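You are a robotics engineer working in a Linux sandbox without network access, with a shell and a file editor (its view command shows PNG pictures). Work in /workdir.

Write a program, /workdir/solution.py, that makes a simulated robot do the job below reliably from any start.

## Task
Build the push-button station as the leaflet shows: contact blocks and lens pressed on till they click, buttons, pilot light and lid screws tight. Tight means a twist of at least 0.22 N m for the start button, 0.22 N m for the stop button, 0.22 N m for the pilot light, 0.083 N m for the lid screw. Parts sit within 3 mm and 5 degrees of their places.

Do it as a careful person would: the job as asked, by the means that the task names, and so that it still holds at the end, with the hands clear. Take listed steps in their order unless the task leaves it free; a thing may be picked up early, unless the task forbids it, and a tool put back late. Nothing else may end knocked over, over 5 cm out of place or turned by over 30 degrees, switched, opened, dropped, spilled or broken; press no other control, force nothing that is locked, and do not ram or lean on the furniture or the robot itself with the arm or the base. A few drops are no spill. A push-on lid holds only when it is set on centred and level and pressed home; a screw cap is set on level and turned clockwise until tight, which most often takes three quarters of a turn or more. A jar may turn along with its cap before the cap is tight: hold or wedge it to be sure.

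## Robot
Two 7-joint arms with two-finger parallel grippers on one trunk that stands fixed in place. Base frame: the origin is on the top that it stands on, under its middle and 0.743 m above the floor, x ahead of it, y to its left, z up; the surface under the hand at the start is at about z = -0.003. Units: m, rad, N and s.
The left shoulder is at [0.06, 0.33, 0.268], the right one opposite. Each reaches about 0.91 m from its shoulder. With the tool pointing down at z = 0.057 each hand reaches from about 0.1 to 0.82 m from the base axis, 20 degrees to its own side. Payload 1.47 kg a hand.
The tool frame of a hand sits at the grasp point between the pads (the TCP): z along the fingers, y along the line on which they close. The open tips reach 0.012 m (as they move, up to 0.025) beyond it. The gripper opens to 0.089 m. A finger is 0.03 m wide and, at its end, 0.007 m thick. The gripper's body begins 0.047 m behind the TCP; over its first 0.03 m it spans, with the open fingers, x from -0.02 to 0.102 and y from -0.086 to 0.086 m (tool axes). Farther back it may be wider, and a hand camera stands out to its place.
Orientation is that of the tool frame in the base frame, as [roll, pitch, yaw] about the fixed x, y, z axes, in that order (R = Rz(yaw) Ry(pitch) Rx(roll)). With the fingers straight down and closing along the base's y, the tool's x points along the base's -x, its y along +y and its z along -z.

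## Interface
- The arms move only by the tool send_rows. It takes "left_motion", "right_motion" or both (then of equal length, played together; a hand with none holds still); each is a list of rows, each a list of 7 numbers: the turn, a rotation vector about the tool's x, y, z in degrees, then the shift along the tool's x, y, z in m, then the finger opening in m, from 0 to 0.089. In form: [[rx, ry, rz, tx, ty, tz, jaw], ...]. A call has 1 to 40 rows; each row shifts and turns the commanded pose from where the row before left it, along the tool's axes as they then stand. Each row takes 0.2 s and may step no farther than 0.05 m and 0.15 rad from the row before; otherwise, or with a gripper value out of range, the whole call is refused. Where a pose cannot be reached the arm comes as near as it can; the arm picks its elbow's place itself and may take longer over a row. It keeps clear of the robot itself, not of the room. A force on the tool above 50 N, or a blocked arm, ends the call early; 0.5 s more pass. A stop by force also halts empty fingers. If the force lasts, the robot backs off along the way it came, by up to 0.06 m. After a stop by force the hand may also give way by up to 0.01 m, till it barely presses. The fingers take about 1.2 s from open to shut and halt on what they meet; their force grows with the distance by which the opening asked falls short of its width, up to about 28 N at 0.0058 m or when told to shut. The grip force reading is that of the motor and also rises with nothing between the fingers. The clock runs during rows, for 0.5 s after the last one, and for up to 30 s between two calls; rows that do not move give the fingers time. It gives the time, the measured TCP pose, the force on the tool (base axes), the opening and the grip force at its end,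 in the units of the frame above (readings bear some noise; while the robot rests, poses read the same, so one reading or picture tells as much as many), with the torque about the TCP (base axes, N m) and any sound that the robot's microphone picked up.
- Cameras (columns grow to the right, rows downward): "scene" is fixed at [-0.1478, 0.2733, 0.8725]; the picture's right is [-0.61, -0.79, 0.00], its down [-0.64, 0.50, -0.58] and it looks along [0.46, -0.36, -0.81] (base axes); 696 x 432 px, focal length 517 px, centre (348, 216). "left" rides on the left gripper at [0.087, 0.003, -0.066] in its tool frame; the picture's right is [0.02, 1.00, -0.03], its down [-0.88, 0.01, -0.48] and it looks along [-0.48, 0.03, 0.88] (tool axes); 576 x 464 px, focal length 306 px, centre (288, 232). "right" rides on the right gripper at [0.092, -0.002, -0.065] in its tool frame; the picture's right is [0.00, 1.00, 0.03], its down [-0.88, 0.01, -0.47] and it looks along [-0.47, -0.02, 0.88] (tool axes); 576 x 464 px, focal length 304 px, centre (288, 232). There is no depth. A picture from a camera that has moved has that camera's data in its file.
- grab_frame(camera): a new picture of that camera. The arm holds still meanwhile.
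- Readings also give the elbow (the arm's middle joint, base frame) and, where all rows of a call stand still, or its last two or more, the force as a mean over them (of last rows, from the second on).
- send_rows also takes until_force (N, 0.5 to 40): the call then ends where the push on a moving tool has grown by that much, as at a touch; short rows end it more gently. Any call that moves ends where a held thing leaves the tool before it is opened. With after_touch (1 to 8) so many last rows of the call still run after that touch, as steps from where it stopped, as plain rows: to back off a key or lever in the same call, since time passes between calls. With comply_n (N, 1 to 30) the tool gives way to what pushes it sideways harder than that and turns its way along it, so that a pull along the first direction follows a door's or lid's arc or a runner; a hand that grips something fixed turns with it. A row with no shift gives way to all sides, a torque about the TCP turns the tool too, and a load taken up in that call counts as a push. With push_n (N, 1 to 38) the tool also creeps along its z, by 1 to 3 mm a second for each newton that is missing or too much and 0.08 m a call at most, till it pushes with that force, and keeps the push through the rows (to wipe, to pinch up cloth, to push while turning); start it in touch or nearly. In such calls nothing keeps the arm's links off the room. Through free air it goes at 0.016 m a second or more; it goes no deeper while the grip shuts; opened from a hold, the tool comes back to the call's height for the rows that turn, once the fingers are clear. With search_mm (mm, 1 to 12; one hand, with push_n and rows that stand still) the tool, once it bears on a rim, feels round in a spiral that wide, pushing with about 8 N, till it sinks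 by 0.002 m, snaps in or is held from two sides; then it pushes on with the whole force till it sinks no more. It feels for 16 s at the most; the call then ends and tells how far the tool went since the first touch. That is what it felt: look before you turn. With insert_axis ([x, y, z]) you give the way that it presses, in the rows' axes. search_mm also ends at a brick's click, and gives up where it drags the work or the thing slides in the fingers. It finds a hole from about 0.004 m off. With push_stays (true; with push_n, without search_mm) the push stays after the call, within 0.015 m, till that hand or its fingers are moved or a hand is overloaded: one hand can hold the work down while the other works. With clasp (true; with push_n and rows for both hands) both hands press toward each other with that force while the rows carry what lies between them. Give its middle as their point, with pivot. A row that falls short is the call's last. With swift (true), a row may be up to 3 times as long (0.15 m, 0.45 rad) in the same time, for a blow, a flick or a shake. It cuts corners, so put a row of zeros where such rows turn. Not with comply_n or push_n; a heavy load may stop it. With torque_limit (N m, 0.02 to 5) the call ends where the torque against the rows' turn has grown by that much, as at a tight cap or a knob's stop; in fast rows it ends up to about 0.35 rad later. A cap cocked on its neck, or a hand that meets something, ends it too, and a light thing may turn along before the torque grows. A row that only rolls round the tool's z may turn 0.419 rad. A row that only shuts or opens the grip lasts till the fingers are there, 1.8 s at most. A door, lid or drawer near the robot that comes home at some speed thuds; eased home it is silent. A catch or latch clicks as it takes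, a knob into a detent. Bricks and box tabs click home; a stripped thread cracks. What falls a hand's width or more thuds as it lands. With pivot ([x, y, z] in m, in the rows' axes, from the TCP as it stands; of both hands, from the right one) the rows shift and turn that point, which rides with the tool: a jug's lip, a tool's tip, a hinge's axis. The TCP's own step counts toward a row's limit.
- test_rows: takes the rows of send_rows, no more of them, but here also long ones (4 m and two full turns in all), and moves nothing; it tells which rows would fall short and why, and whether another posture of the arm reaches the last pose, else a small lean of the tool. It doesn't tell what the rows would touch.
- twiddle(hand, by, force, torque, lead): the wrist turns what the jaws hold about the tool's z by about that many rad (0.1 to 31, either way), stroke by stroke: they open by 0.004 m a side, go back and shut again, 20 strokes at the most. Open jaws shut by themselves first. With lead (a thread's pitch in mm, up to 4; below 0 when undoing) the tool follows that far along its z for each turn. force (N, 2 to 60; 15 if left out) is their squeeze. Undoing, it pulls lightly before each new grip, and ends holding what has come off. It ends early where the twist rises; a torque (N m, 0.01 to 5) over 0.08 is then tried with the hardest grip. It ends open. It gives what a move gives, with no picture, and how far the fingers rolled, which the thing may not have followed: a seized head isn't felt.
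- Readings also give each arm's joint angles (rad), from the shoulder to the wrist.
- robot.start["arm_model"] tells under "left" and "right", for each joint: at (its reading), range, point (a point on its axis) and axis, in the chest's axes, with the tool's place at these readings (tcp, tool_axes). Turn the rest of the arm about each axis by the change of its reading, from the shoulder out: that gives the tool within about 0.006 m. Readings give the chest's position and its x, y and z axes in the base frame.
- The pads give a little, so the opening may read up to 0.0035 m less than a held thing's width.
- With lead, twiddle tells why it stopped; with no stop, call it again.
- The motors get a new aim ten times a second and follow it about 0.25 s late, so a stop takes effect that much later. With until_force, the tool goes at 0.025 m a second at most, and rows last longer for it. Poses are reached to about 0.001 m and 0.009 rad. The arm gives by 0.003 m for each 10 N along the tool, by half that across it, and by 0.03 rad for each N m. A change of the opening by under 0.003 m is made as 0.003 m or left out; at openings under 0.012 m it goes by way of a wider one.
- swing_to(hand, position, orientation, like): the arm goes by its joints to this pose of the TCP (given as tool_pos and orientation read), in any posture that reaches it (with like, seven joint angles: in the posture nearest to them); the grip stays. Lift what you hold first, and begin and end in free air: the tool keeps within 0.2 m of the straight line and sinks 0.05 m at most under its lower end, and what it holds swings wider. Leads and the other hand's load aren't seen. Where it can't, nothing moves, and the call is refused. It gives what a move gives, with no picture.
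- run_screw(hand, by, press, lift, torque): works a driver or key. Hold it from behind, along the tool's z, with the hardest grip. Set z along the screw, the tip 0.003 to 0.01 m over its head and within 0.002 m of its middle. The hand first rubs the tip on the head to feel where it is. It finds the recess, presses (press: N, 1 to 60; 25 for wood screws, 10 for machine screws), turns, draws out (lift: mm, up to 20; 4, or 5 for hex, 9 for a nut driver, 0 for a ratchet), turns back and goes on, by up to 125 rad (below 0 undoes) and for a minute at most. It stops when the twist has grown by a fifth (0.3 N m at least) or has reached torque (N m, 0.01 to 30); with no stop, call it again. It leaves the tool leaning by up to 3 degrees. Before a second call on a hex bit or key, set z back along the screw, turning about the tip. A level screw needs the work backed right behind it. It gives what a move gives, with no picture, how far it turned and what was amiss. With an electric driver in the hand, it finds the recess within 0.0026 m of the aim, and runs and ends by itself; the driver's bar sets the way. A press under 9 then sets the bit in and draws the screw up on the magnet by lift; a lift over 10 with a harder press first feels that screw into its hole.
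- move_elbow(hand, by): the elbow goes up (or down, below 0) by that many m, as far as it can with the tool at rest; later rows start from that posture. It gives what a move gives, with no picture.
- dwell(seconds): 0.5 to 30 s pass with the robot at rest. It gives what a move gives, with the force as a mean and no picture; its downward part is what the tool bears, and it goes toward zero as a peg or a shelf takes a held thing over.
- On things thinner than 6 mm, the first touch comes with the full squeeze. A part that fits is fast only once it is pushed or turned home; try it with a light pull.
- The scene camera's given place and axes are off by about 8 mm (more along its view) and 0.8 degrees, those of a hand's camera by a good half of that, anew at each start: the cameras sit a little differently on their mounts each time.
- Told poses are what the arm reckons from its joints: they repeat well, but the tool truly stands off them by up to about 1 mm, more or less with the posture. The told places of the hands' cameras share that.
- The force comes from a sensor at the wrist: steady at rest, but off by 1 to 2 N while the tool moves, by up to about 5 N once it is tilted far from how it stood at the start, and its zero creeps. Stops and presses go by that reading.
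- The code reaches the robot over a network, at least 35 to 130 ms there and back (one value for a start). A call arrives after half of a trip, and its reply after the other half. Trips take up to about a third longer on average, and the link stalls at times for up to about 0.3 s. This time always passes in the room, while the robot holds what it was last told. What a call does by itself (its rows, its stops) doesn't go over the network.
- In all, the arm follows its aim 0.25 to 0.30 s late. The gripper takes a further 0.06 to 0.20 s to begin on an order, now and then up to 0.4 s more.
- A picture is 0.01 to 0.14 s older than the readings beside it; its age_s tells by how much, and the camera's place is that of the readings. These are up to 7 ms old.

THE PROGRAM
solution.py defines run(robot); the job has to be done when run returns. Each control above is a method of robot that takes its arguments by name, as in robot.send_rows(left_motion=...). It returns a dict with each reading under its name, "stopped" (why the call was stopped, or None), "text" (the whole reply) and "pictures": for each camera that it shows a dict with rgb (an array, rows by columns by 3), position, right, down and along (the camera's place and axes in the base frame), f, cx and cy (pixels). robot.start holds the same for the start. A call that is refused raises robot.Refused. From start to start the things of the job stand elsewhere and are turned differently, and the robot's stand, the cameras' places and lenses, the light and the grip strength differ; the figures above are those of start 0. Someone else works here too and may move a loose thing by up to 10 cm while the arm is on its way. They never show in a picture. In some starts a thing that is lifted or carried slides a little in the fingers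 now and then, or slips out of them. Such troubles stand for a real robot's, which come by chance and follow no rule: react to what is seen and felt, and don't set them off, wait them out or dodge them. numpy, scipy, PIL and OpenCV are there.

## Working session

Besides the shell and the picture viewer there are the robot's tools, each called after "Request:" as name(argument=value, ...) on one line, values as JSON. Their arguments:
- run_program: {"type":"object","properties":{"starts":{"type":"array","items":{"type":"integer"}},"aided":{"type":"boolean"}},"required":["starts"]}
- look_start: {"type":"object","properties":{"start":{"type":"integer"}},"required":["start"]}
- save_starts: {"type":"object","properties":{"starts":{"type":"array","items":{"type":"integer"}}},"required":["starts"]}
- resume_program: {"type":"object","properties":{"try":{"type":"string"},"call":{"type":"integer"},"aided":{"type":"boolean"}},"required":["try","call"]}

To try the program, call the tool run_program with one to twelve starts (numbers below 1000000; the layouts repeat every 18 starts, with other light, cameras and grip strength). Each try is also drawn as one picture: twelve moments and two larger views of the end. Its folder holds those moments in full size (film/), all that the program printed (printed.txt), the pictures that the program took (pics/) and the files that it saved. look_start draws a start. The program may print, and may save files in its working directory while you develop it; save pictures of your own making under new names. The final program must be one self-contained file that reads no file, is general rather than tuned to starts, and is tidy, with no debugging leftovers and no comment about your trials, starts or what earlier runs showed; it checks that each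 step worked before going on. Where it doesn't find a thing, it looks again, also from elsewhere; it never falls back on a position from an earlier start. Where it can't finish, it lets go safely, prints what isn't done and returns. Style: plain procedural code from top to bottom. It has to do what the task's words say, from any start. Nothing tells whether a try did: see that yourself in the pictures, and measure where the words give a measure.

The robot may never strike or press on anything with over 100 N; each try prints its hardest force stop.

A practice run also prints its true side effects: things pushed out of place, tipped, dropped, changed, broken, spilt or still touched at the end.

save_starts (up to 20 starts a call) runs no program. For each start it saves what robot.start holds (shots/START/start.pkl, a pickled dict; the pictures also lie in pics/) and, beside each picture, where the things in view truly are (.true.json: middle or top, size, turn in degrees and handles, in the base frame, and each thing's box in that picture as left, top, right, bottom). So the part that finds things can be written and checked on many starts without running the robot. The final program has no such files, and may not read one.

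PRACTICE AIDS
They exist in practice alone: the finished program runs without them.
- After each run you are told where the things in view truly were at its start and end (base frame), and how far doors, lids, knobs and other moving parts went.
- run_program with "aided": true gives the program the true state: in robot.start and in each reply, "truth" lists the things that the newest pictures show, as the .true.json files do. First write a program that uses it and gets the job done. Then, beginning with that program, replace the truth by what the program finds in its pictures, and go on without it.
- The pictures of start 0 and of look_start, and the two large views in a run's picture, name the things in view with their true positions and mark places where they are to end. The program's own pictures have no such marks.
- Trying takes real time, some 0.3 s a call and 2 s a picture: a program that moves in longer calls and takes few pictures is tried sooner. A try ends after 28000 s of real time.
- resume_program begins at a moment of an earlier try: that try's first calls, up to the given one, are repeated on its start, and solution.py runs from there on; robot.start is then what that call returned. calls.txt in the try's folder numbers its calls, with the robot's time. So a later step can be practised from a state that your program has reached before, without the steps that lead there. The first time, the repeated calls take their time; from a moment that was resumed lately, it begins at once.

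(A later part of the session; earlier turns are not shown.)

```bash
cd /workdir && wc -l src/*.py && ls
```

```text
   218 src/p1_geom.py
   109 src/p2_parts.py
   268 src/p3_vision.py
   362 src/p4_motion.py
   491 src/p5_survey.py
   360 src/p6_handle.py
   531 src/p7_task.py
  2339 total
dev
dry.sh
lg.sh
lq.sh
mk.sh
old
pics
runs
sb.sh
shots
solution.py
src
start0
v
```

```bash
cd /workdir && cat src/p7_task.py
```

```text
# ---------------------------------------------------------------- seating parts

def over_seat(part, body=None):
    """How far the part stands from its seat, in mm along the base's axes."""
    return to_body(S["base"], (body or part)["t"]) / MM - part["seat"]


def look_at_station(hand, part, goal):
    """Brings the held part to the goal and fits both it and the station afresh."""
    travel(hand, *tool_for(part, goal))
    view = snap(hand)
    fit_in_hand(hand, part, view)
    refit(S["base"], [view])


def lower_in(hand, part, yaw):
    """Sets the held part into its seat as far as a light push takes it; where it catches, it feels around."""
    rim, rest, limit = FITS[family(part["kind"])][:3]
    S["avoid"].append((hand, *tool_for(part, seat_pose(part, 0, yaw))))
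    lookout = seat_pose(part, max(42, 60 - part["seat"][2]), yaw)
    if part["kind"] == "lid":
        sides = [seat_pose(part, 50, yaw, (0, y)) for y in (-95, 95)]
        poses, cloud = [tool_for(part, side) for side in sides], obstacles(coarse=True)
        lookout = sides[np.argmin(postures(hand, poses)[1] - [100 * path_clearance(hand, [p], [R], cloud) for p, R in poses])]
    for k in range(9 if part["kind"] == "screw" else 6):
        if k % 3 == 0 or k == 1:
            look_at_station(hand, part, lookout)
            move(hand, *tool_for(part, seat_pose(part, max(rim + 11, 26), yaw)))
        descend(hand, *tool_for(part, seat_pose(part, rest, yaw, 0.5 * spiral(k))), (rim - rest + 2.5) * MM, 2.5 * MM)
        if over_seat(part)[2] > limit and family(part["kind"]) not in ("screw", "plate"):
            hold_still(hand, 3, push_n=12, search_mm=3)
            ease_off(hand)
        if over_seat(part)[2] < limit or "snap" in S["heard"]:
            return S["avoid"].pop()
        rise(hand, max(rim + 3 - over_seat(part)[2], 3) * MM)
    raise RuntimeError(f"the {part['kind']} did not go in")


def ease_off(hand):
    hold_still(hand, 6, push_n=float(max(1.0, 1.5 + S["unloaded"][hand][2])))


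def press(hand):
    """Pushes firmly along the fingers and eases off; tells whether something clicked."""
    for force in (30, 38):
        if "snap" not in S["heard"]:
            hold_still(hand, 6, push_n=force)
    ease_off(hand)
    return "snap" in S["heard"]


def grips_from_above(height, width, azimuths):
    """Grips along a part's axis, with the fingertips at this height on it."""
    return [{"p": EZ * (height + pad_tip(width) + MM), "R": pointing_down(azimuth), "width": width, "cost": 0}
            for azimuth in azimuths]


def reach_over(hand, part, grip, jaw):
    """Takes the empty hand over a seated part, looks at the station and gives the grip's pose."""
    p, R = grip_pose(part, grip)
    travel(hand, p + 0.06 * EZ, R)
    set_jaw(hand, jaw)
    refit(S["base"], [snap(hand)])
    p, R = grip_pose(part, grip)
    move(hand, p + 0.03 * EZ, R)
    return p, R


def press_home(part):
    """Presses a seated block or lens with the fingertips till it clicks."""
    height, width, step = (15, 0.0, 30) if part["kind"] == "lens" else (33, 0.014, 180)
    choices = grips_from_above((height + 4) * MM * S["scale"], width, range(0, 360, step))
    cost, hand, grip, _ = carries([part], [part], choices, obstacles([part]))[0]
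    need(np.isfinite(cost), f"the {part['kind']} is out of reach")
    S["heard"] = ""
    descend(hand, *reach_over(hand, part, grip, width), beyond=8 * MM)
    clicked = press(hand)
    sunk = grip_pose(part, grip)[0][2] - tool(hand)[0][2]
    rise(hand, 0.05)
    need(clicked or sunk > 3 * MM, f"the {part['kind']} did not click")
    part["fast"] = True


def in_seat(part, body):
    """Whether the body stands as the part does in its seat."""
    limit, _, symmetry = FITS[family(part["kind"])][2:]
    off, R = over_seat(part, body), S["base"]["R"].T @ body["R"]
    askew = 0 if is_round(part["kind"]) else abs((heading(R[:, 0]) + symmetry / 2) % symmetry - symmetry / 2)
    return norm(off[:2]) < 2.5 and off[2] < limit + 0.5 and max(askew, angle_between(R[:, 2], EZ)) < 5


def sits_well(part, views):
    """Whether the views show the part in its seat."""
    others, fits = in_sight_of(part), []
    for body in (seat_pose(part, over) for over in {0, min(FITS[family(part["kind"])][1], 4)}):
        body["t"] += best_shift(body, views, lattice([EX, EY], [2 * MM] * 2, 0.5 * MM), 1.5, others)[0]
        fits.append(refine(body, views, (2 * MM, 2 * MM, MM, 0.02, 0.02, 0.03), others))
    fit = max(fits, key=lambda fit: judge(fit, views, others))
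    return judge(fit, views, others) > 0.22 and in_seat(part, fit)


def confirm_seat(hand, part):
    """Looks at the seated part from where the hand is and, in doubt, from all round."""
    part.update(seat_pose(part), seated=True)
    base, lid = S["base"], part["kind"] == "lid"
    station = {**base, "kind": "box", "shape": S["shapes"]["box"]} if lid else base
    for distance in (0.2, 0.26) if lid else (0, 0.16, 0.22):
        views = close_ups(hand, middle(part), distance) if distance else [snap(hand)]
        fit = settled(station, views, [] if lid else in_sight_of(base))
        if convincing(fit):
            base.update(t=fit["t"], R=turn(EZ, heading(fit["R"][:, 0])))
            follow_base()
            if sits_well(part, views):
                return base.update(kind=station["kind"], shape=station["shape"])
    refit(base, views)
    forget(part)
    raise RuntimeError(f"the {part['kind']} does not sit in its place")


def install(part):
    """Fetches the part and puts it into its seat."""
    look_for(part)
    kind = family(part["kind"])
    floor, symmetry = FITS[kind][3:]
    if "fast" in part and in_seat(part, part):
        return part.update(seat_pose(part), seated=True)
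    hand, yaw = fetch(part, [{**seat_pose(part, 8 * (kind == "screw"), yaw), "yaw": yaw} for yaw in range(0, 360, symmetry)], floor)
    S["heard"] = ""
    lower_in(hand, part, yaw)
    part["fast"] = press(hand) if kind in ("block", "lens") else kind not in ("button", "screw")
    let_go(hand, part, 2.5 * MM)
    if kind == "button":
        part.update(seat_pose(part), seated=True)
        roll(hand, np.degrees(-wrist_roll(hand)) - 150)
        run_down(hand, 300, 2)
        loosen(hand, 3 * MM)
    rise(hand, 0.06)
    confirm_seat(hand, part)


# ---------------------------------------------------------------- holding the station

def awkwardness(places, axis, tall):
    """How badly a station on these places, with its length along the axis, suits two hands."""
    ends = [places + k * 0.09 * axis for k in (1, -1)]
    crowding = sum(np.maximum(0.15 - tall[cell_of(end)], 0) for end in ends)
    return norm((places - 0.3 * EX)[..., :2] / [0.1, 0.08]) ** 2 + 5 * axis[0] ** 2 + 100 * crowding


def place_station():
    """Moves the base between the arms if that gives the hands clearly more room."""
    base, places = S["base"], lattice([EX, EY], [0.16, 0.2], 0.01) + 0.32 * EX
    clear = np.ones(MAP_SIZE[::-1], np.uint8)
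    clear[cell_of(S["fixtures"][S["fixtures"][:, 2] > S["table"] + 0.065])] = 0
    tall, room = cv2.distanceTransform(clear, cv2.DIST_L2, 5) * CELL, free_room(base)
    outline = np.vstack([lattice([EX, EY], [0.1, 0.03], 0.0099), lattice([EX, EY], [0.015, 0.043], 0.014)]) * S["scale"]
    now, goals = awkwardness(base["t"], base["R"][:, 0], tall), []
    for R in (turn(EZ, yaw) for yaw in range(0, 360, 10)):
        cost = awkwardness(places, R[:, 0], tall)
        cost[room[cell_of(places[:, None] + outline @ R.T)].min(1) < 0.018] = np.inf
        if cost.min() < 0.7 * now - 1:
            goals.append({**resting("base", R, places[cost.argmin()]), "cost": cost.min()})
    if goals:
        carry_out(base, carries([base], goals, grips("base", [floor_under(base)]), obstacles([base]))[0])


def arm_cloud(hand, q, jaw):
    """Points on the gripper and the forearm in this posture."""
    p, R = (value[0] for value in forward(hand, q[None])[:2])
    halves = np.vstack([np.stack(np.meshgrid(*[np.linspace(a, b, int((b - a) / 0.015) + 2) for a, b in ends.T]), -1).reshape(-1, 3)
                        for ends in gripper_boxes(jaw)])
    balls = spine(hand, q)[:6, None] + 0.06 * unit(lattice(np.eye(3), [2] * 3, 1))
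    return np.vstack([np.vstack([halves, halves * [1, -1, 1]]) @ R.T + p, balls.reshape(-1, 3)])


def braces(hand, cloud):
    """The ways in which this hand can hold the station by one of its ends."""
    width, found = 58.2 * MM * S["scale"], []
    for end in (-1, 1):
        for lean, height in ((-25, 32), (-35, 37), (-45, 44), (-53, 51), (68, 40), (78, 40)):
            R = pointing_down(90 + 90 * end * np.sign(lean), lean)
            grip = {"p": vec(86 * end, 0, height) * MM * S["scale"] - R[:, 2] * pad_tip(width), "R": R, "width": width + 0.014}
            cost = grip_costs(hand, [grip], [S["base"]], cloud)[0, 0] + abs(lean) / 60
            if np.isfinite(cost):
                q = postures(hand, [grip_pose(S["base"], grip)])[0][0]
                kept = bool(S["brace"]) and S["brace"]["hand"] == hand and np.allclose(S["brace"]["p"], grip["p"])
                found.append({**grip, "hand": hand, "cost": cost - 2 * kept, "kept": kept, "cloud": arm_cloud(hand, q, width),
                              "spine": spine(hand, q)[:13]})
    return found


def brace(jobs, bodies=()):
    """Holds the station, clear of the bodies, for one of the jobs: a hand and the pose from which it turns.
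    Gives the job's number."""
    cloud, plans = obstacles([S["base"]], held=False), []
    around = np.vstack([cloud] + [to_world(body, body["shape"]["cloud"]) for body in bodies])
    options = {hand: braces(other_hand(hand), around) for hand in {hand for hand, _ in jobs}}
    for number, (hand, (p, R)) in enumerate(jobs):
        poses = [(p, R @ turn(EZ, angle)) for angle in (0, 45, 90)]
        qs, costs = lifting_postures(hand, poses)
        if np.isfinite(costs).all() and np.ptp(qs, axis=0).max() < 2 and min(clearance(p, R, 0.045, cloud) for p, R in poses) > 5 * MM:
            spines = [spine(hand, q) for q in qs]
            for option in options[hand]:
                room = min(min(clearance(p, R, 0.045, option["cloud"]), arm_clearance(points, option["cloud"]),
                               self_clearance(hand, points, option["spine"])) for points, (p, R) in zip(spines, poses))
                plans += [(costs.max() + option["cost"] + 0.03 / room, number, option)] if room > 4 * MM else []
    need(plans, "the station cannot be held")
    _, number, option = min(plans, key=lambda plan: plan[0])
    if not option["kept"]:
        take_hold(option["hand"], option)
    return number


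def take_hold(hand, grip):
    release()
    p, R = grip_pose(S["base"], grip)
    S["avoid"].append((hand, p, R))
    travel(hand, p + 0.06 * EZ, R)
    set_jaw(hand, grip["width"] + 4 * MM)
    refit(S["base"], [snap(hand)])
    S["brace"], S["resting"][hand] = grip, grip["spine"]
    need(not move(hand, *grip_pose(S["base"], grip), step=0.01, until_force=8)["stopped"], "the holding hand met something")
    need(abs(set_jaw(hand, 0) - 57 * MM * S["scale"]) < 4 * MM, "the holding hand missed the station")
    S["avoid"].pop()


def release():
    """Lets go of the station and clears the holding hand away."""
    if S["brace"]:
        hand = S["brace"]["hand"]
        park(other_hand(hand))
        work_with(hand)
        S["brace"] = None
        loosen(hand, 8 * MM)
        rise(hand, 0.06)


# ---------------------------------------------------------------- tightening

def wrist_roll(hand):
    """The last joint's angle, counted the way that tightens."""
    arm = S["arm"][hand]
    return reading(hand, "joint angles")[6] * np.sign(arm["axis"][6] @ arm["R"][:, 2])


def roll(hand, degrees, step=23.0, rest=0, **options):
    count = int(abs(degrees) // step) + 1
    p, R = aim(hand)
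    S["aim"][hand] = p, R @ turn(EZ, degrees)
    jaw = S["jaw"][hand]
    return send(hand, [[0, 0, degrees / count, 0, 0, 0, jaw]] * count + [[0] * 6 + [jaw]] * rest, **options)


def run_down(hand, span, strokes):
    """Turns the button between the fingers, with a light push, till it resists; keeps hold."""
    place, start = tool(hand)[0], wrist_roll(hand)
    for stroke in range(strokes):
        if stroke:
            loosen(hand, 3 * MM)
            roll(hand, np.degrees(start - wrist_roll(hand)))
        set_jaw(hand, 0)
        move(hand, place - 3 * MM * EZ)
        stopped = roll(hand, span, 12, torque_limit=0.08)["stopped"]
        place[2] = tool(hand)[0][2]
        move(hand, place)
        if stopped:
            break


def wring(hand, zero, torque, span):
    """Turns on in small steps till the twist reaches the torque; gives the greatest twist felt."""
    twist = greatest = 0.0
    while greatest < torque and span > 0:
        step = 2.5 if twist > 0.6 * torque else 4.0
        roll(hand, step, rest=3)
        twist = reading(hand, "wrist_torque")[2] - zero
        greatest, span = max(greatest, twist), span - step
    return greatest


def tighten_button(part):
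    width, _, foot = grip_faces(part["kind"], EZ)[0][1:4]
    width, hands = width * MM * S["scale"], [hand for hand in HANDS for _ in range(12)]
    choices = grips_from_above(max(foot - 1, 19) * MM * S["scale"], width, range(0, 360, 30)) * 2
    number = brace([(hand, grip_pose(part, grip)) for hand, grip in zip(hands, choices)])
    hand = hands[number]
    p, R = reach_over(hand, part, choices[number], width + 9 * MM)
    need(not descend(hand, p, R, beyond=0), f"the fingers did not get to the {part['kind']}")
    hold_still(hand, 3)
    zero, start = reading(hand, "wrist_torque")[2], wrist_roll(hand)
    need(abs(set_jaw(hand, 0) + MM - width) < 3 * MM, f"the fingers missed the {part['kind']}")
    run_down(hand, 85, 16)
    for _ in range(3):
        loosen(hand, 3 * MM)
        roll(hand, np.degrees(start - wrist_roll(hand)))
        set_jaw(hand, 0)
        twist = wring(hand, zero, 0.31, 80)
        roll(hand, -np.degrees(0.06 * twist))
        if twist > 0.26:
            break
    loosen(hand, 3 * MM)
    rise(hand, 0.06)
    need(twist > 0.26, f"the {part['kind']} did not get tight")
    part["fast"] = True


def spot_driver(places):
    """Looks for the screwdriver in its stand at these places; tells whether it is there."""
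    for place in places[:2]:
        foot = vec(*place[:2], S["table"])
        views = close_ups(nearest_hand(foot), foot + 0.15 * EZ, 0.22, (-28, -14, 0))
        stand = [{"shape": join([box(-18, 18, -18, 18, -9, 70)]), "R": np.eye(3), "t": foot}]
        fits = [refine({**S["driver"], "R": turn(EZ, yaw), "t": foot + 7 * MM * EZ}, views, LOOSE, stand,
                       reaches=(16, 12, 8, 6, 4, 3, 2, 2)) for yaw in range(0, 180, 45)]
        fit = max(fits, key=lambda fit: judge(fit, views, stand))
        if judge(fit, views, stand) > 0.35:
            S["stand"], S["handles"] = {"t": fit["t"], "R": fit["R"]}, [middle(fit)]
            S["driver"].update(S["stand"])
            map_fixtures()
            return True
    return False


def find_driver():
    """Makes sure that the screwdriver stands in its stand, and where."""
    driver = S["driver"]
    if spot_driver(S["handles"]):
        return
    if "from" in driver:
        look_for(driver)
        goals = [{**S["stand"], "R": S["stand"]["R"] @ turn(EZ, yaw), "yaw": yaw} for yaw in range(0, 360, 20)]
        hand, yaw = fetch(driver, goals, 90)
        stow_driver(hand, goals[yaw // 20])
    else:
        S["handles"] = handle_places(sweep(0.04))
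    need(spot_driver(S["handles"]), "the screwdriver was not found")


def over_stand(hand, goal, pose):
    """The tool's pose once it has drawn the screwdriver out of the stand; it leans if the arm is too short."""
    level = np.cross(goal["t"] - shoulder(hand), EZ)
    tip = goal["t"] + goal["R"][:, 2] * 0.082 * S["scale"]
    poses = [(tip + turn(level, lean) @ (pose[0] - goal["t"]), turn(level, lean) @ pose[1]) for lean in range(8)]
    return poses[np.argmin(postures(hand, poses)[1] + 0.15 * np.arange(8))]


def take_driver(hand):
    """Draws the screwdriver out of its stand, held from behind."""
    driver = S["driver"]
    work_with(hand)
    choices = grips_from_above(0.141 * S["scale"], 30.3 * MM * S["scale"], range(0, 360, 90))
    poses, cloud = [grip_pose(driver, grip) for grip in choices], obstacles([driver])
    costs = postures(hand, poses)[1] + [k % 2 if clearance(*pose, 0.06, cloud) > 5 * MM else np.inf for k, pose in enumerate(poses)]
    need(np.isfinite(costs.min()), "the screwdriver is out of reach")
    over = over_stand(hand, driver, poses[costs.argmin()])
    travel(hand, *over)
    set_jaw(hand, 0.06)
    move(hand, *poses[costs.argmin()], step=4 * MM, until_force=5)
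    need(norm(tool(hand)[0] - poses[costs.argmin()][0]) < 5 * MM, "the fingers did not get to the screwdriver")
    grasp(hand, driver, choices[costs.argmin()])
    need(not move(hand, *over, step=0.012)["stopped"], "the screwdriver did not come free")


def stow_driver(hand, goal):
    """Sets the held screwdriver upright into the hole of its stand."""
    driver, upright = S["driver"], turn(EZ, heading(goal["R"][:, 0]))
    goals = [{"t": goal["t"] + vec(*spiral(k), 0) * MM, "R": upright} for k in range(12)]
    travel(hand, *over_stand(hand, goals[0], tool_for(driver, goals[0])))
    fit_in_hand(hand, driver, snap(hand))
    for goal in goals:
        p, R = tool_for(driver, goal)
        over = over_stand(hand, goal, (p, R))
        move(hand, *over)
        move(hand, p - 3 * MM * EZ, R, step=4 * MM, until_force=6)
        if norm(tool(hand)[0] - p) < 0.02:
            let_go(hand, driver, 0.012)
            del driver["from"]
            return move(hand, *over, step=0.015)
    raise RuntimeError("the screwdriver did not go into its stand")


def brace_for(hand, screw):
    """Holds the station so that this hand can work the screwdriver on the screw; gives the tool's azimuth for that."""
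    driver, azimuths = S["driver"], range(0, 360, 20)
    driver["seat"] = screw["seat"] + 19.6 * EZ
    standing = seat_pose(driver)
    return azimuths[brace([(hand, (to_world(standing, 0.165 * EZ), pointing_down(azimuth))) for azimuth in azimuths], [standing])]


def tap(hand, yaw, aside):
    """Lifts the screwdriver's tip and sets it down so far beside the screw's axis; gives where it came to rest."""
    p, R = tool_for(S["driver"], seat_pose(S["driver"], 5.5, yaw, aside))
    rise(hand, p[2] - aim(hand)[0][2])
    move(hand, p, R)
    move(hand, p - 0.013 * EZ, R, step=0.8 * MM, until_force=2.5)
    return over_seat(S["driver"])


def drive(hand, screw):
    """Runs a screw in by quarter turns. Before each one the tip taps about till it sinks into the head's recess."""
    driver, centre, misses = S["driver"], np.zeros(2), 0
    yaw = brace_for(hand, screw) - heading(tool_for(driver, S["base"])[1][:, 0])
    look_at_station(hand, driver, seat_pose(driver, 20, yaw))
    zero, top = reading(hand, "wrist_torque")[2], tap(hand, yaw, (0, -2.7))[2]
    for _ in range(50):
        tip = tap(hand, yaw, centre + 0.9 * spiral(misses))
        top, misses = max(top, tip[2]), misses + 1
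        if 1.3 < top - tip[2] < 3.45:
            centre, misses = tip[:2], 0
            rise(hand, -4 * MM)
            if move(hand, *tool_for(driver, seat_pose(driver, tip[2] - 4, yaw - 90, centre)), torque_limit=0.06)["stopped"]:
                rise(hand, -6 * MM)
                screw["fast"] = wring(hand, zero, 0.135, 36) > 0.11 and over_seat(driver)[2] < -1
            top = over_seat(driver)[2] + 2.8
        if screw["fast"] or misses > 14:
            break
    rise(hand, 0.03)
    need(screw["fast"], "a screw did not get tight")


def tighten_screws(screws):
    """Fetches the screwdriver, drives the far screw and then the near one, and puts it back."""
    find_driver()
    hand = nearest_hand(S["driver"]["t"])
    screws = sorted((screw for screw in screws if not screw["fast"]), key=lambda screw: -norm(screw["t"] - shoulder(hand)))
    if screws:
        brace_for(hand, screws[0])
        take_driver(hand)
        for screw in screws:
            drive(hand, screw)
        stow_driver(hand, S["driver"]["from"])


# ---------------------------------------------------------------- the job

def back_off():
    """After a setback: puts back what the working hand holds and takes both hands into free air."""
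    hand = S["working"]
    held = [part for part in S["parts"] if "held" in part]
    if not S["brace"] or S["brace"]["hand"] != hand:
        if not held and S["jaw"][hand] == 0:
            loosen(hand)
        move(hand, tool(hand)[0] + 0.05 * EZ * (tool(hand)[0][2] < 0.3), step=0.01)
    for part in held:
        if part is S["driver"] and part["from"]["R"][2, 2] > 0.9:
            stow_driver(hand, part["from"])
        else:
            put_back(hand, part)
    release()


def lay_down():
    """Lowers what a hand still holds till it touches, and lets go."""
    for part in S["parts"]:
        if "held" in part:
            hand = part.pop("held")
            move(hand, vec(*tool(hand)[0][:2], S["table"]), step=5 * MM, until_force=4)
            loosen(hand)
            rise(hand, 0.1)


def find_station():
    """Looks for the base together with all that is seated on it."""
    base, plain = S["base"], S["base"]["shape"]
    seated = [part for part in S["parts"] if part.get("seated") and (base["kind"] == "base" or part["seat"][2] > 40)]
    S["shapes"][base["kind"]] = join([plain["piece"]] + [moved(part["shape"]["piece"], part["seat"]) for part in seated])
    try:
        look_near(base, base["hint"])
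        look_for(base)
    finally:
        base["shape"] = S["shapes"][base["kind"]] = plain
    del base["hint"]
    follow_base()


def attempt(action, *arguments):
    """Tries the action; after a setback it says why, backs off and gives False."""
    try:
        if S["shaken"]:
            back_off()
        S["shaken"] = False
        if "hint" in S["base"]:
            find_station()
        for part in S["parts"]:
            if "hint" in part:
                look_near(part, part.pop("hint"))
        action(*arguments)
    except (RuntimeError, S["robot"].Refused) as setback:
        print("Setback:", setback)
        S["shaken"] = True
    S["in a row"] = (S["in a row"] + 1) * S["shaken"]
    return not S["shaken"]


def see_to(action, parts, state, tries=6):
    """Works through the parts till each has reached the state."""
    for _ in range(tries):
        for part in parts:
            for _ in range(2):
                if not part.get(state) and not attempt(action, part):
                    part["setbacks"] = part.get("setbacks", 0) + 1
                    need(S["in a row"] < 14, "nothing works any more")
    need(all(part.get(state) for part in parts), "a step failed again and again")


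def build():
    survey()
    for parts in S["steps"]:
        kind = family(parts[0]["kind"])
        if kind in ("block", "grommet", "lid"):
            attempt(place_station) or attempt(place_station)
        see_to(install, parts, "seated", 4)
        if kind == "screw":
            need(any(attempt(tighten_screws, parts) for _ in range(4)), "the screwdriver's work failed again and again")
        else:
            see_to(tighten_button if kind == "button" else press_home, parts, "fast", 2)
        release()


def run(robot):
    begin(robot)
    try:
        build()
    except (RuntimeError, robot.Refused) as reason:
        print("Stopped:", reason)
    if not any(attempt(park, S["working"]) for _ in range(3)):
        lay_down()
    undone = [part["kind"] for part in S["parts"][1:-1] if not (part.get("seated") and part["fast"])]
    print("Not done: " + ", ".join(undone) if undone else "The station is built.")
```

```bash
cd /workdir && cat src/p1_geom.py | head -110 && cat dev/only.py && cat mk.sh && cat dev/hooks_task.py && cat sb.sh lg.sh lq.sh
```

```text
"""Builds the push-button station of the leaflet with two arms and their hand cameras."""
import itertools

import cv2
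import numpy as np
from scipy.spatial.transform import Rotation

MM = 0.001
EX, EY, EZ = np.eye(3)
HANDS = ("left", "right")
COLOURS = ("table", "red", "green", "blue", "white", "black", "yellow", "amber", "wood", "metal", "bright", "any")
HUES = {"red": (-35, 25, 0.4), "amber": (-80, -36, 0.45), "yellow": (-100, -66, 0.5), "green": (-175, -115, 0.35),
        "blue": (90, 150, 0.3), "wood": (-90, -20, 0.25)}
OPEN = 0.089
CELL, MAP_CORNER, MAP_SIZE = 0.002, np.array([-0.15, -0.9]), (640, 900)
LAYERS = np.r_[0:0.06:0.005, 0.06:0.32:0.015]
ON_TABLE = (0.01, 0.01, 0.0003, 0.003, 0.003, 0.3)
LOOSE = (0.01, 0.01, 0.01, 0.2, 0.2, 0.3)

# The leaflet's steps: each part with its seat in the base's frame, in mm.
STEPS = ([(f"{colour} block", 26 * k - 65, 4, 3.6) for k, colour in enumerate("green green red red white blue".split())],
         [("black grommet", -98.5, -9, 7), ("white grommet", 98.5, -9, 7)],
         [("lid", 0, 0, 24.1)],
         [("green plate", -52, 4, 58), ("red plate", 0, 4, 58), ("white plate", 52, 4, 58)],
         [("start button", -52, 4, 48.7), ("pilot button", 52, 4, 48.7)],
         [("stop button", 0, 4, 48.7)],
         [("screw", -90, 19, 44), ("screw", 90, 19, 44)],
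         [("lens", 52, 4, 73.9)])
# Per family, in mm over the seat: where a part first meets the station, where it rests once it is in, and
# the highest rest that still counts as in; then how far up the part the fingertips stay, and its symmetry.
FITS = {"block": (7.4, 3.5, 5.6, 24, 180), "grommet": (17, 0, 2.5, 11, 180), "lid": (31, 0, 2.3, 10, 360),
        "plate": (2.5, 0, 1.5, 0.9, 360), "button": (13.3, 5.3, 8.5, 16, 30), "screw": (14, 10.5, 11.5, 7, 15),
        "lens": (8, 4, 6, 2, 30)}
S = {}


def need(condition, complaint):
    if not condition:
        raise RuntimeError(complaint)


# ---------------------------------------------------------------- geometry

def unit(v):
    v = np.asarray(v, float)
    return v / (np.linalg.norm(v, axis=-1, keepdims=True) + 1e-12)


def norm(v):
    return np.linalg.norm(v, axis=-1)


def vec(x, y, z):
    return np.array([x, y, z], float)


def spin(vector):
    return Rotation.from_rotvec(vector).as_matrix()


def turn(axis, degrees):
    return spin(unit(axis) * np.radians(degrees))


def rotvec(R):
    return Rotation.from_matrix(R).as_rotvec()


def angle_between(a, b):
    return np.degrees(np.arccos(np.clip(unit(a) @ unit(b), -1, 1)))


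def heading(v):
    return np.degrees(np.arctan2(v[1], v[0]))


def pointing_down(azimuth, lean=0.0):
    """Tool axes with the camera's side toward the azimuth; a positive lean raises the camera."""
    return turn(EZ, azimuth) @ np.diag([1.0, -1.0, -1.0]) @ turn(EY, lean)


def spiral(k):
    """The k-th of a row of level offsets that spreads evenly from the middle."""
    return turn(EZ, 137.5 * k)[:2, 0] * np.sqrt(k)


def lattice(axes, spans, step):
    ticks = [np.arange(-(span // step), span // step + 1) * step for span in spans]
    return np.stack(np.meshgrid(*ticks), -1).reshape(-1, len(spans)) @ np.array(axes)


# ---------------------------------------------------------------- shapes, in mm
# A piece has convex solids (planes), edge samples and skin samples. An edge sample holds its
# point, its tangent, the normals of the two faces that meet there and a flag for edges seen
# only as an outline. A skin sample holds its point, its normal and its colour.

def edge_line(a, b, n1, n2, smooth=0, gap=1.5):
    a, b = np.asarray(a, float), np.asarray(b, float)
    count = int(np.clip(round(norm(b - a) / gap), 2, 50))
    at = (np.arange(count)[:, None] + 0.5) / count
    return np.hstack([a + at * (b - a), np.tile(np.r_[unit(b - a), n1, n2, smooth], (count, 1))])


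def spread(low, high, gap=3.5):
    count = int(np.ceil(abs(high - low) / gap))
    return low + (high - low) * (np.arange(count) + 0.5) / max(count, 1)


def box(x0, x1, y0, y1, z0, z1, colour="any", fillet=0.0):
    ends = np.array([sorted((x0, x1)), sorted((y0, y1)), sorted((z0, z1))], float)
_begin=begin
def begin(robot):
    _begin(robot)
    keep=('lid','white plate','pilot button','screw','lens')
    S['only']=[s for s in ([p for p in s if p['kind'] in keep] for s in S['steps']) if s]
_wrap('survey',after=lambda *a:S.update(steps=S['only']))
_LIM.update(set=4,time=3000)
#!/bin/bash
cd /workdir; cat src/p[1-9]*.py dev/hooks_log.py dev/hooks_task.py "$@" > solution.py; python -m pyflakes solution.py 2>/dev/null | head; python -c "import ast;ast.parse(open('solution.py').read())"

def _wrap(name,before=None,after=None):
    f=globals()[name]
    def g(*a,**k):
        st=before(*a,**k) if before else None; t=time.process_time()
        r=f(*a,**k)
        if after: after(r,st,time.process_time()-t,*a,**k)
        return r
    g.__name__=name; globals()[name]=g
def _deg(R): return np.degrees(rotvec(R)).round(1).tolist()
_print=print
def print(*a): _print('[%d]'%_N[0],*a); log('!!',*a)
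_wrap('convincing',after=lambda r,st,t,fit: r or note('UNCONVINCING',fit['kind'],round(fit['mark'],2)))
_wrap('refit',lambda p,v:dict(p),lambda r,st,t,p,v:note('refit',p['kind'],mm(p['t']-st['t']),_deg(p['R']@st['R'].T)[2],round(p['mark'],2)))
_wrap('fit_in_hand',lambda h,p,v:dict(p),lambda r,st,t,h,p,v:note('inhand',p['kind'],mm((middle(p)-middle(st))@tool(h)[1]),_deg(p['in hand'][1]@st['in hand'][1].T),round(judge(p,[v]),2)))
_wrap('next_carry',after=lambda r,st,t,p,*a:note('plancpu %.1f'%t))
_wrap('take',lambda p,pl,*a:note('take',p['kind'],round(pl[0],2),*([pl[1],mm(middle(p)),'grip',mm(pl[2]['p']),'w',mm(pl[2]['width']),'lean',round(angle_between(grip_pose(p,pl[2])[1][:,2],-EZ)),round(angle_between(grip_pose(pl[3],pl[2])[1][:,2],-EZ)),'to',pl[3].get('yaw',mm(pl[3]['t']))] if pl[1] else [])))
_wrap('over_seat',after=lambda r,st,t,p,b=None:note('over',p['kind'],r.round(1).tolist(),'seen' if b else ''))
def _sw(r,st,t,p,v): note('sits',p['kind'],bool(r),len(v),round(judge(refine(seat_pose(p,0 if p['kind']!='screw' else 4),v,(2*MM,2*MM,MM,.02,.02,.03),in_sight_of(p)),v,in_sight_of(p)),2))
_wrap('sits_well',after=_sw)
_wrap('inspect',after=lambda r,st,t,k,pl,*a:r and note('inspect',k,mm(pl),round(r['mark'],2),*([mm(middle(r)),r['R'][2].round(2).tolist()] if 't' in r else []),'cpu %.1f'%t))
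_wrap('brace',after=lambda r,st,t,j,*a:note('brace',S['brace']['hand'],mm(S['brace']['p']),round(S['brace']['cost'],2),r,'cpu %.1f'%t))
_wrap('wring',after=lambda r,st,t,*a:note('wring',round(r,3)))
_wrap('survey',after=lambda *a:(show_parts(),pickle.dump(S['robot'].start,open('start.pkl','wb'))))
def _att(action,*a):
    if action.__name__!='calibrate': checkpoint(str(_N[0]))
    log('==',action.__name__,a[0]['kind'] if a and isinstance(a[0],dict) else '','cpu %.0f'%time.process_time())
_wrap('attempt',_att)

def _guard(f):
    def g(robot):
        try: f(robot)
        except Exception:
            import traceback; log(traceback.format_exc()); _print('CRASH')
    return g
run=_guard(run)
class _Abort(Exception): pass
_LIM={'set':6,'time':4500}; _SB=[0]
def _chk(*a):
    if time.time()-_T0>_LIM['time']: raise _Abort('time')
    if _SB[0]>=_LIM['set']: raise _Abort('setbacks')
def _cnt(r,*a): _SB[0]+=(not r)
_wrap('attempt',_chk,_cnt); _wrap('snap',lambda *a: time.time()-_T0>_LIM['time']+200 and _chk())
def _tb(r,st,t,h,p):
    note('TRUE',[(x['name'][:12],mm(x['centre']),x['yaw'],x['tilt']) for x in _TR if 'box base' in x['name'] or norm(np.array(x['centre'])-middle(p))<0.008])
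_wrap('confirm_seat',after=_tb)
#!/bin/bash
# sb.sh RUN [before] : context of each setback
for n in $(grep -n '^!!' /workdir/runs/$1/log.txt | cut -d: -f1 | sed -n "${3:-1,\$}p"); do echo "--- $1 line $n"; W=${W:-210} /workdir/lg.sh $1 $((n-${2:-8})) $n | sed -E 's/ T \[[^]]*\]//; s/ [0-9.]+\/[0-9]+ / /'; done
#!/bin/bash
# compact log view: lg.sh run [from] [to]
sed -n "${2:-1},${3:-\$}p" /workdir/runs/$1/log.txt | sed -E "s/send_rows/sr/; s/'until_force'/uf/; s/\{\} //; s/ q \[[^]]*\]//; s/np.float64//g; s/\{'position[^}]*\} //; s/ stops so far[^N]*N//; s/, /,/g" | cut -c1-${W:-230}
#!/bin/bash
W=330 /workdir/lg.sh "$@" | sed -E 's/ T \[[^]]*\]//' | grep -v -E "swing_to [lr]|^[0-9]+ [0-9./]+ sr . [0-9]+ \[[^]]*\] F \[-?0\.[0-9],-?0\.[0-9],-?0\.[0-9]\] w [0-9.]+ g [0-9.]+$" | awk '/^   # [-0-9.]+ \[/{printf "%s",$0; next}{printf "\n%s",$0}'; echo
```

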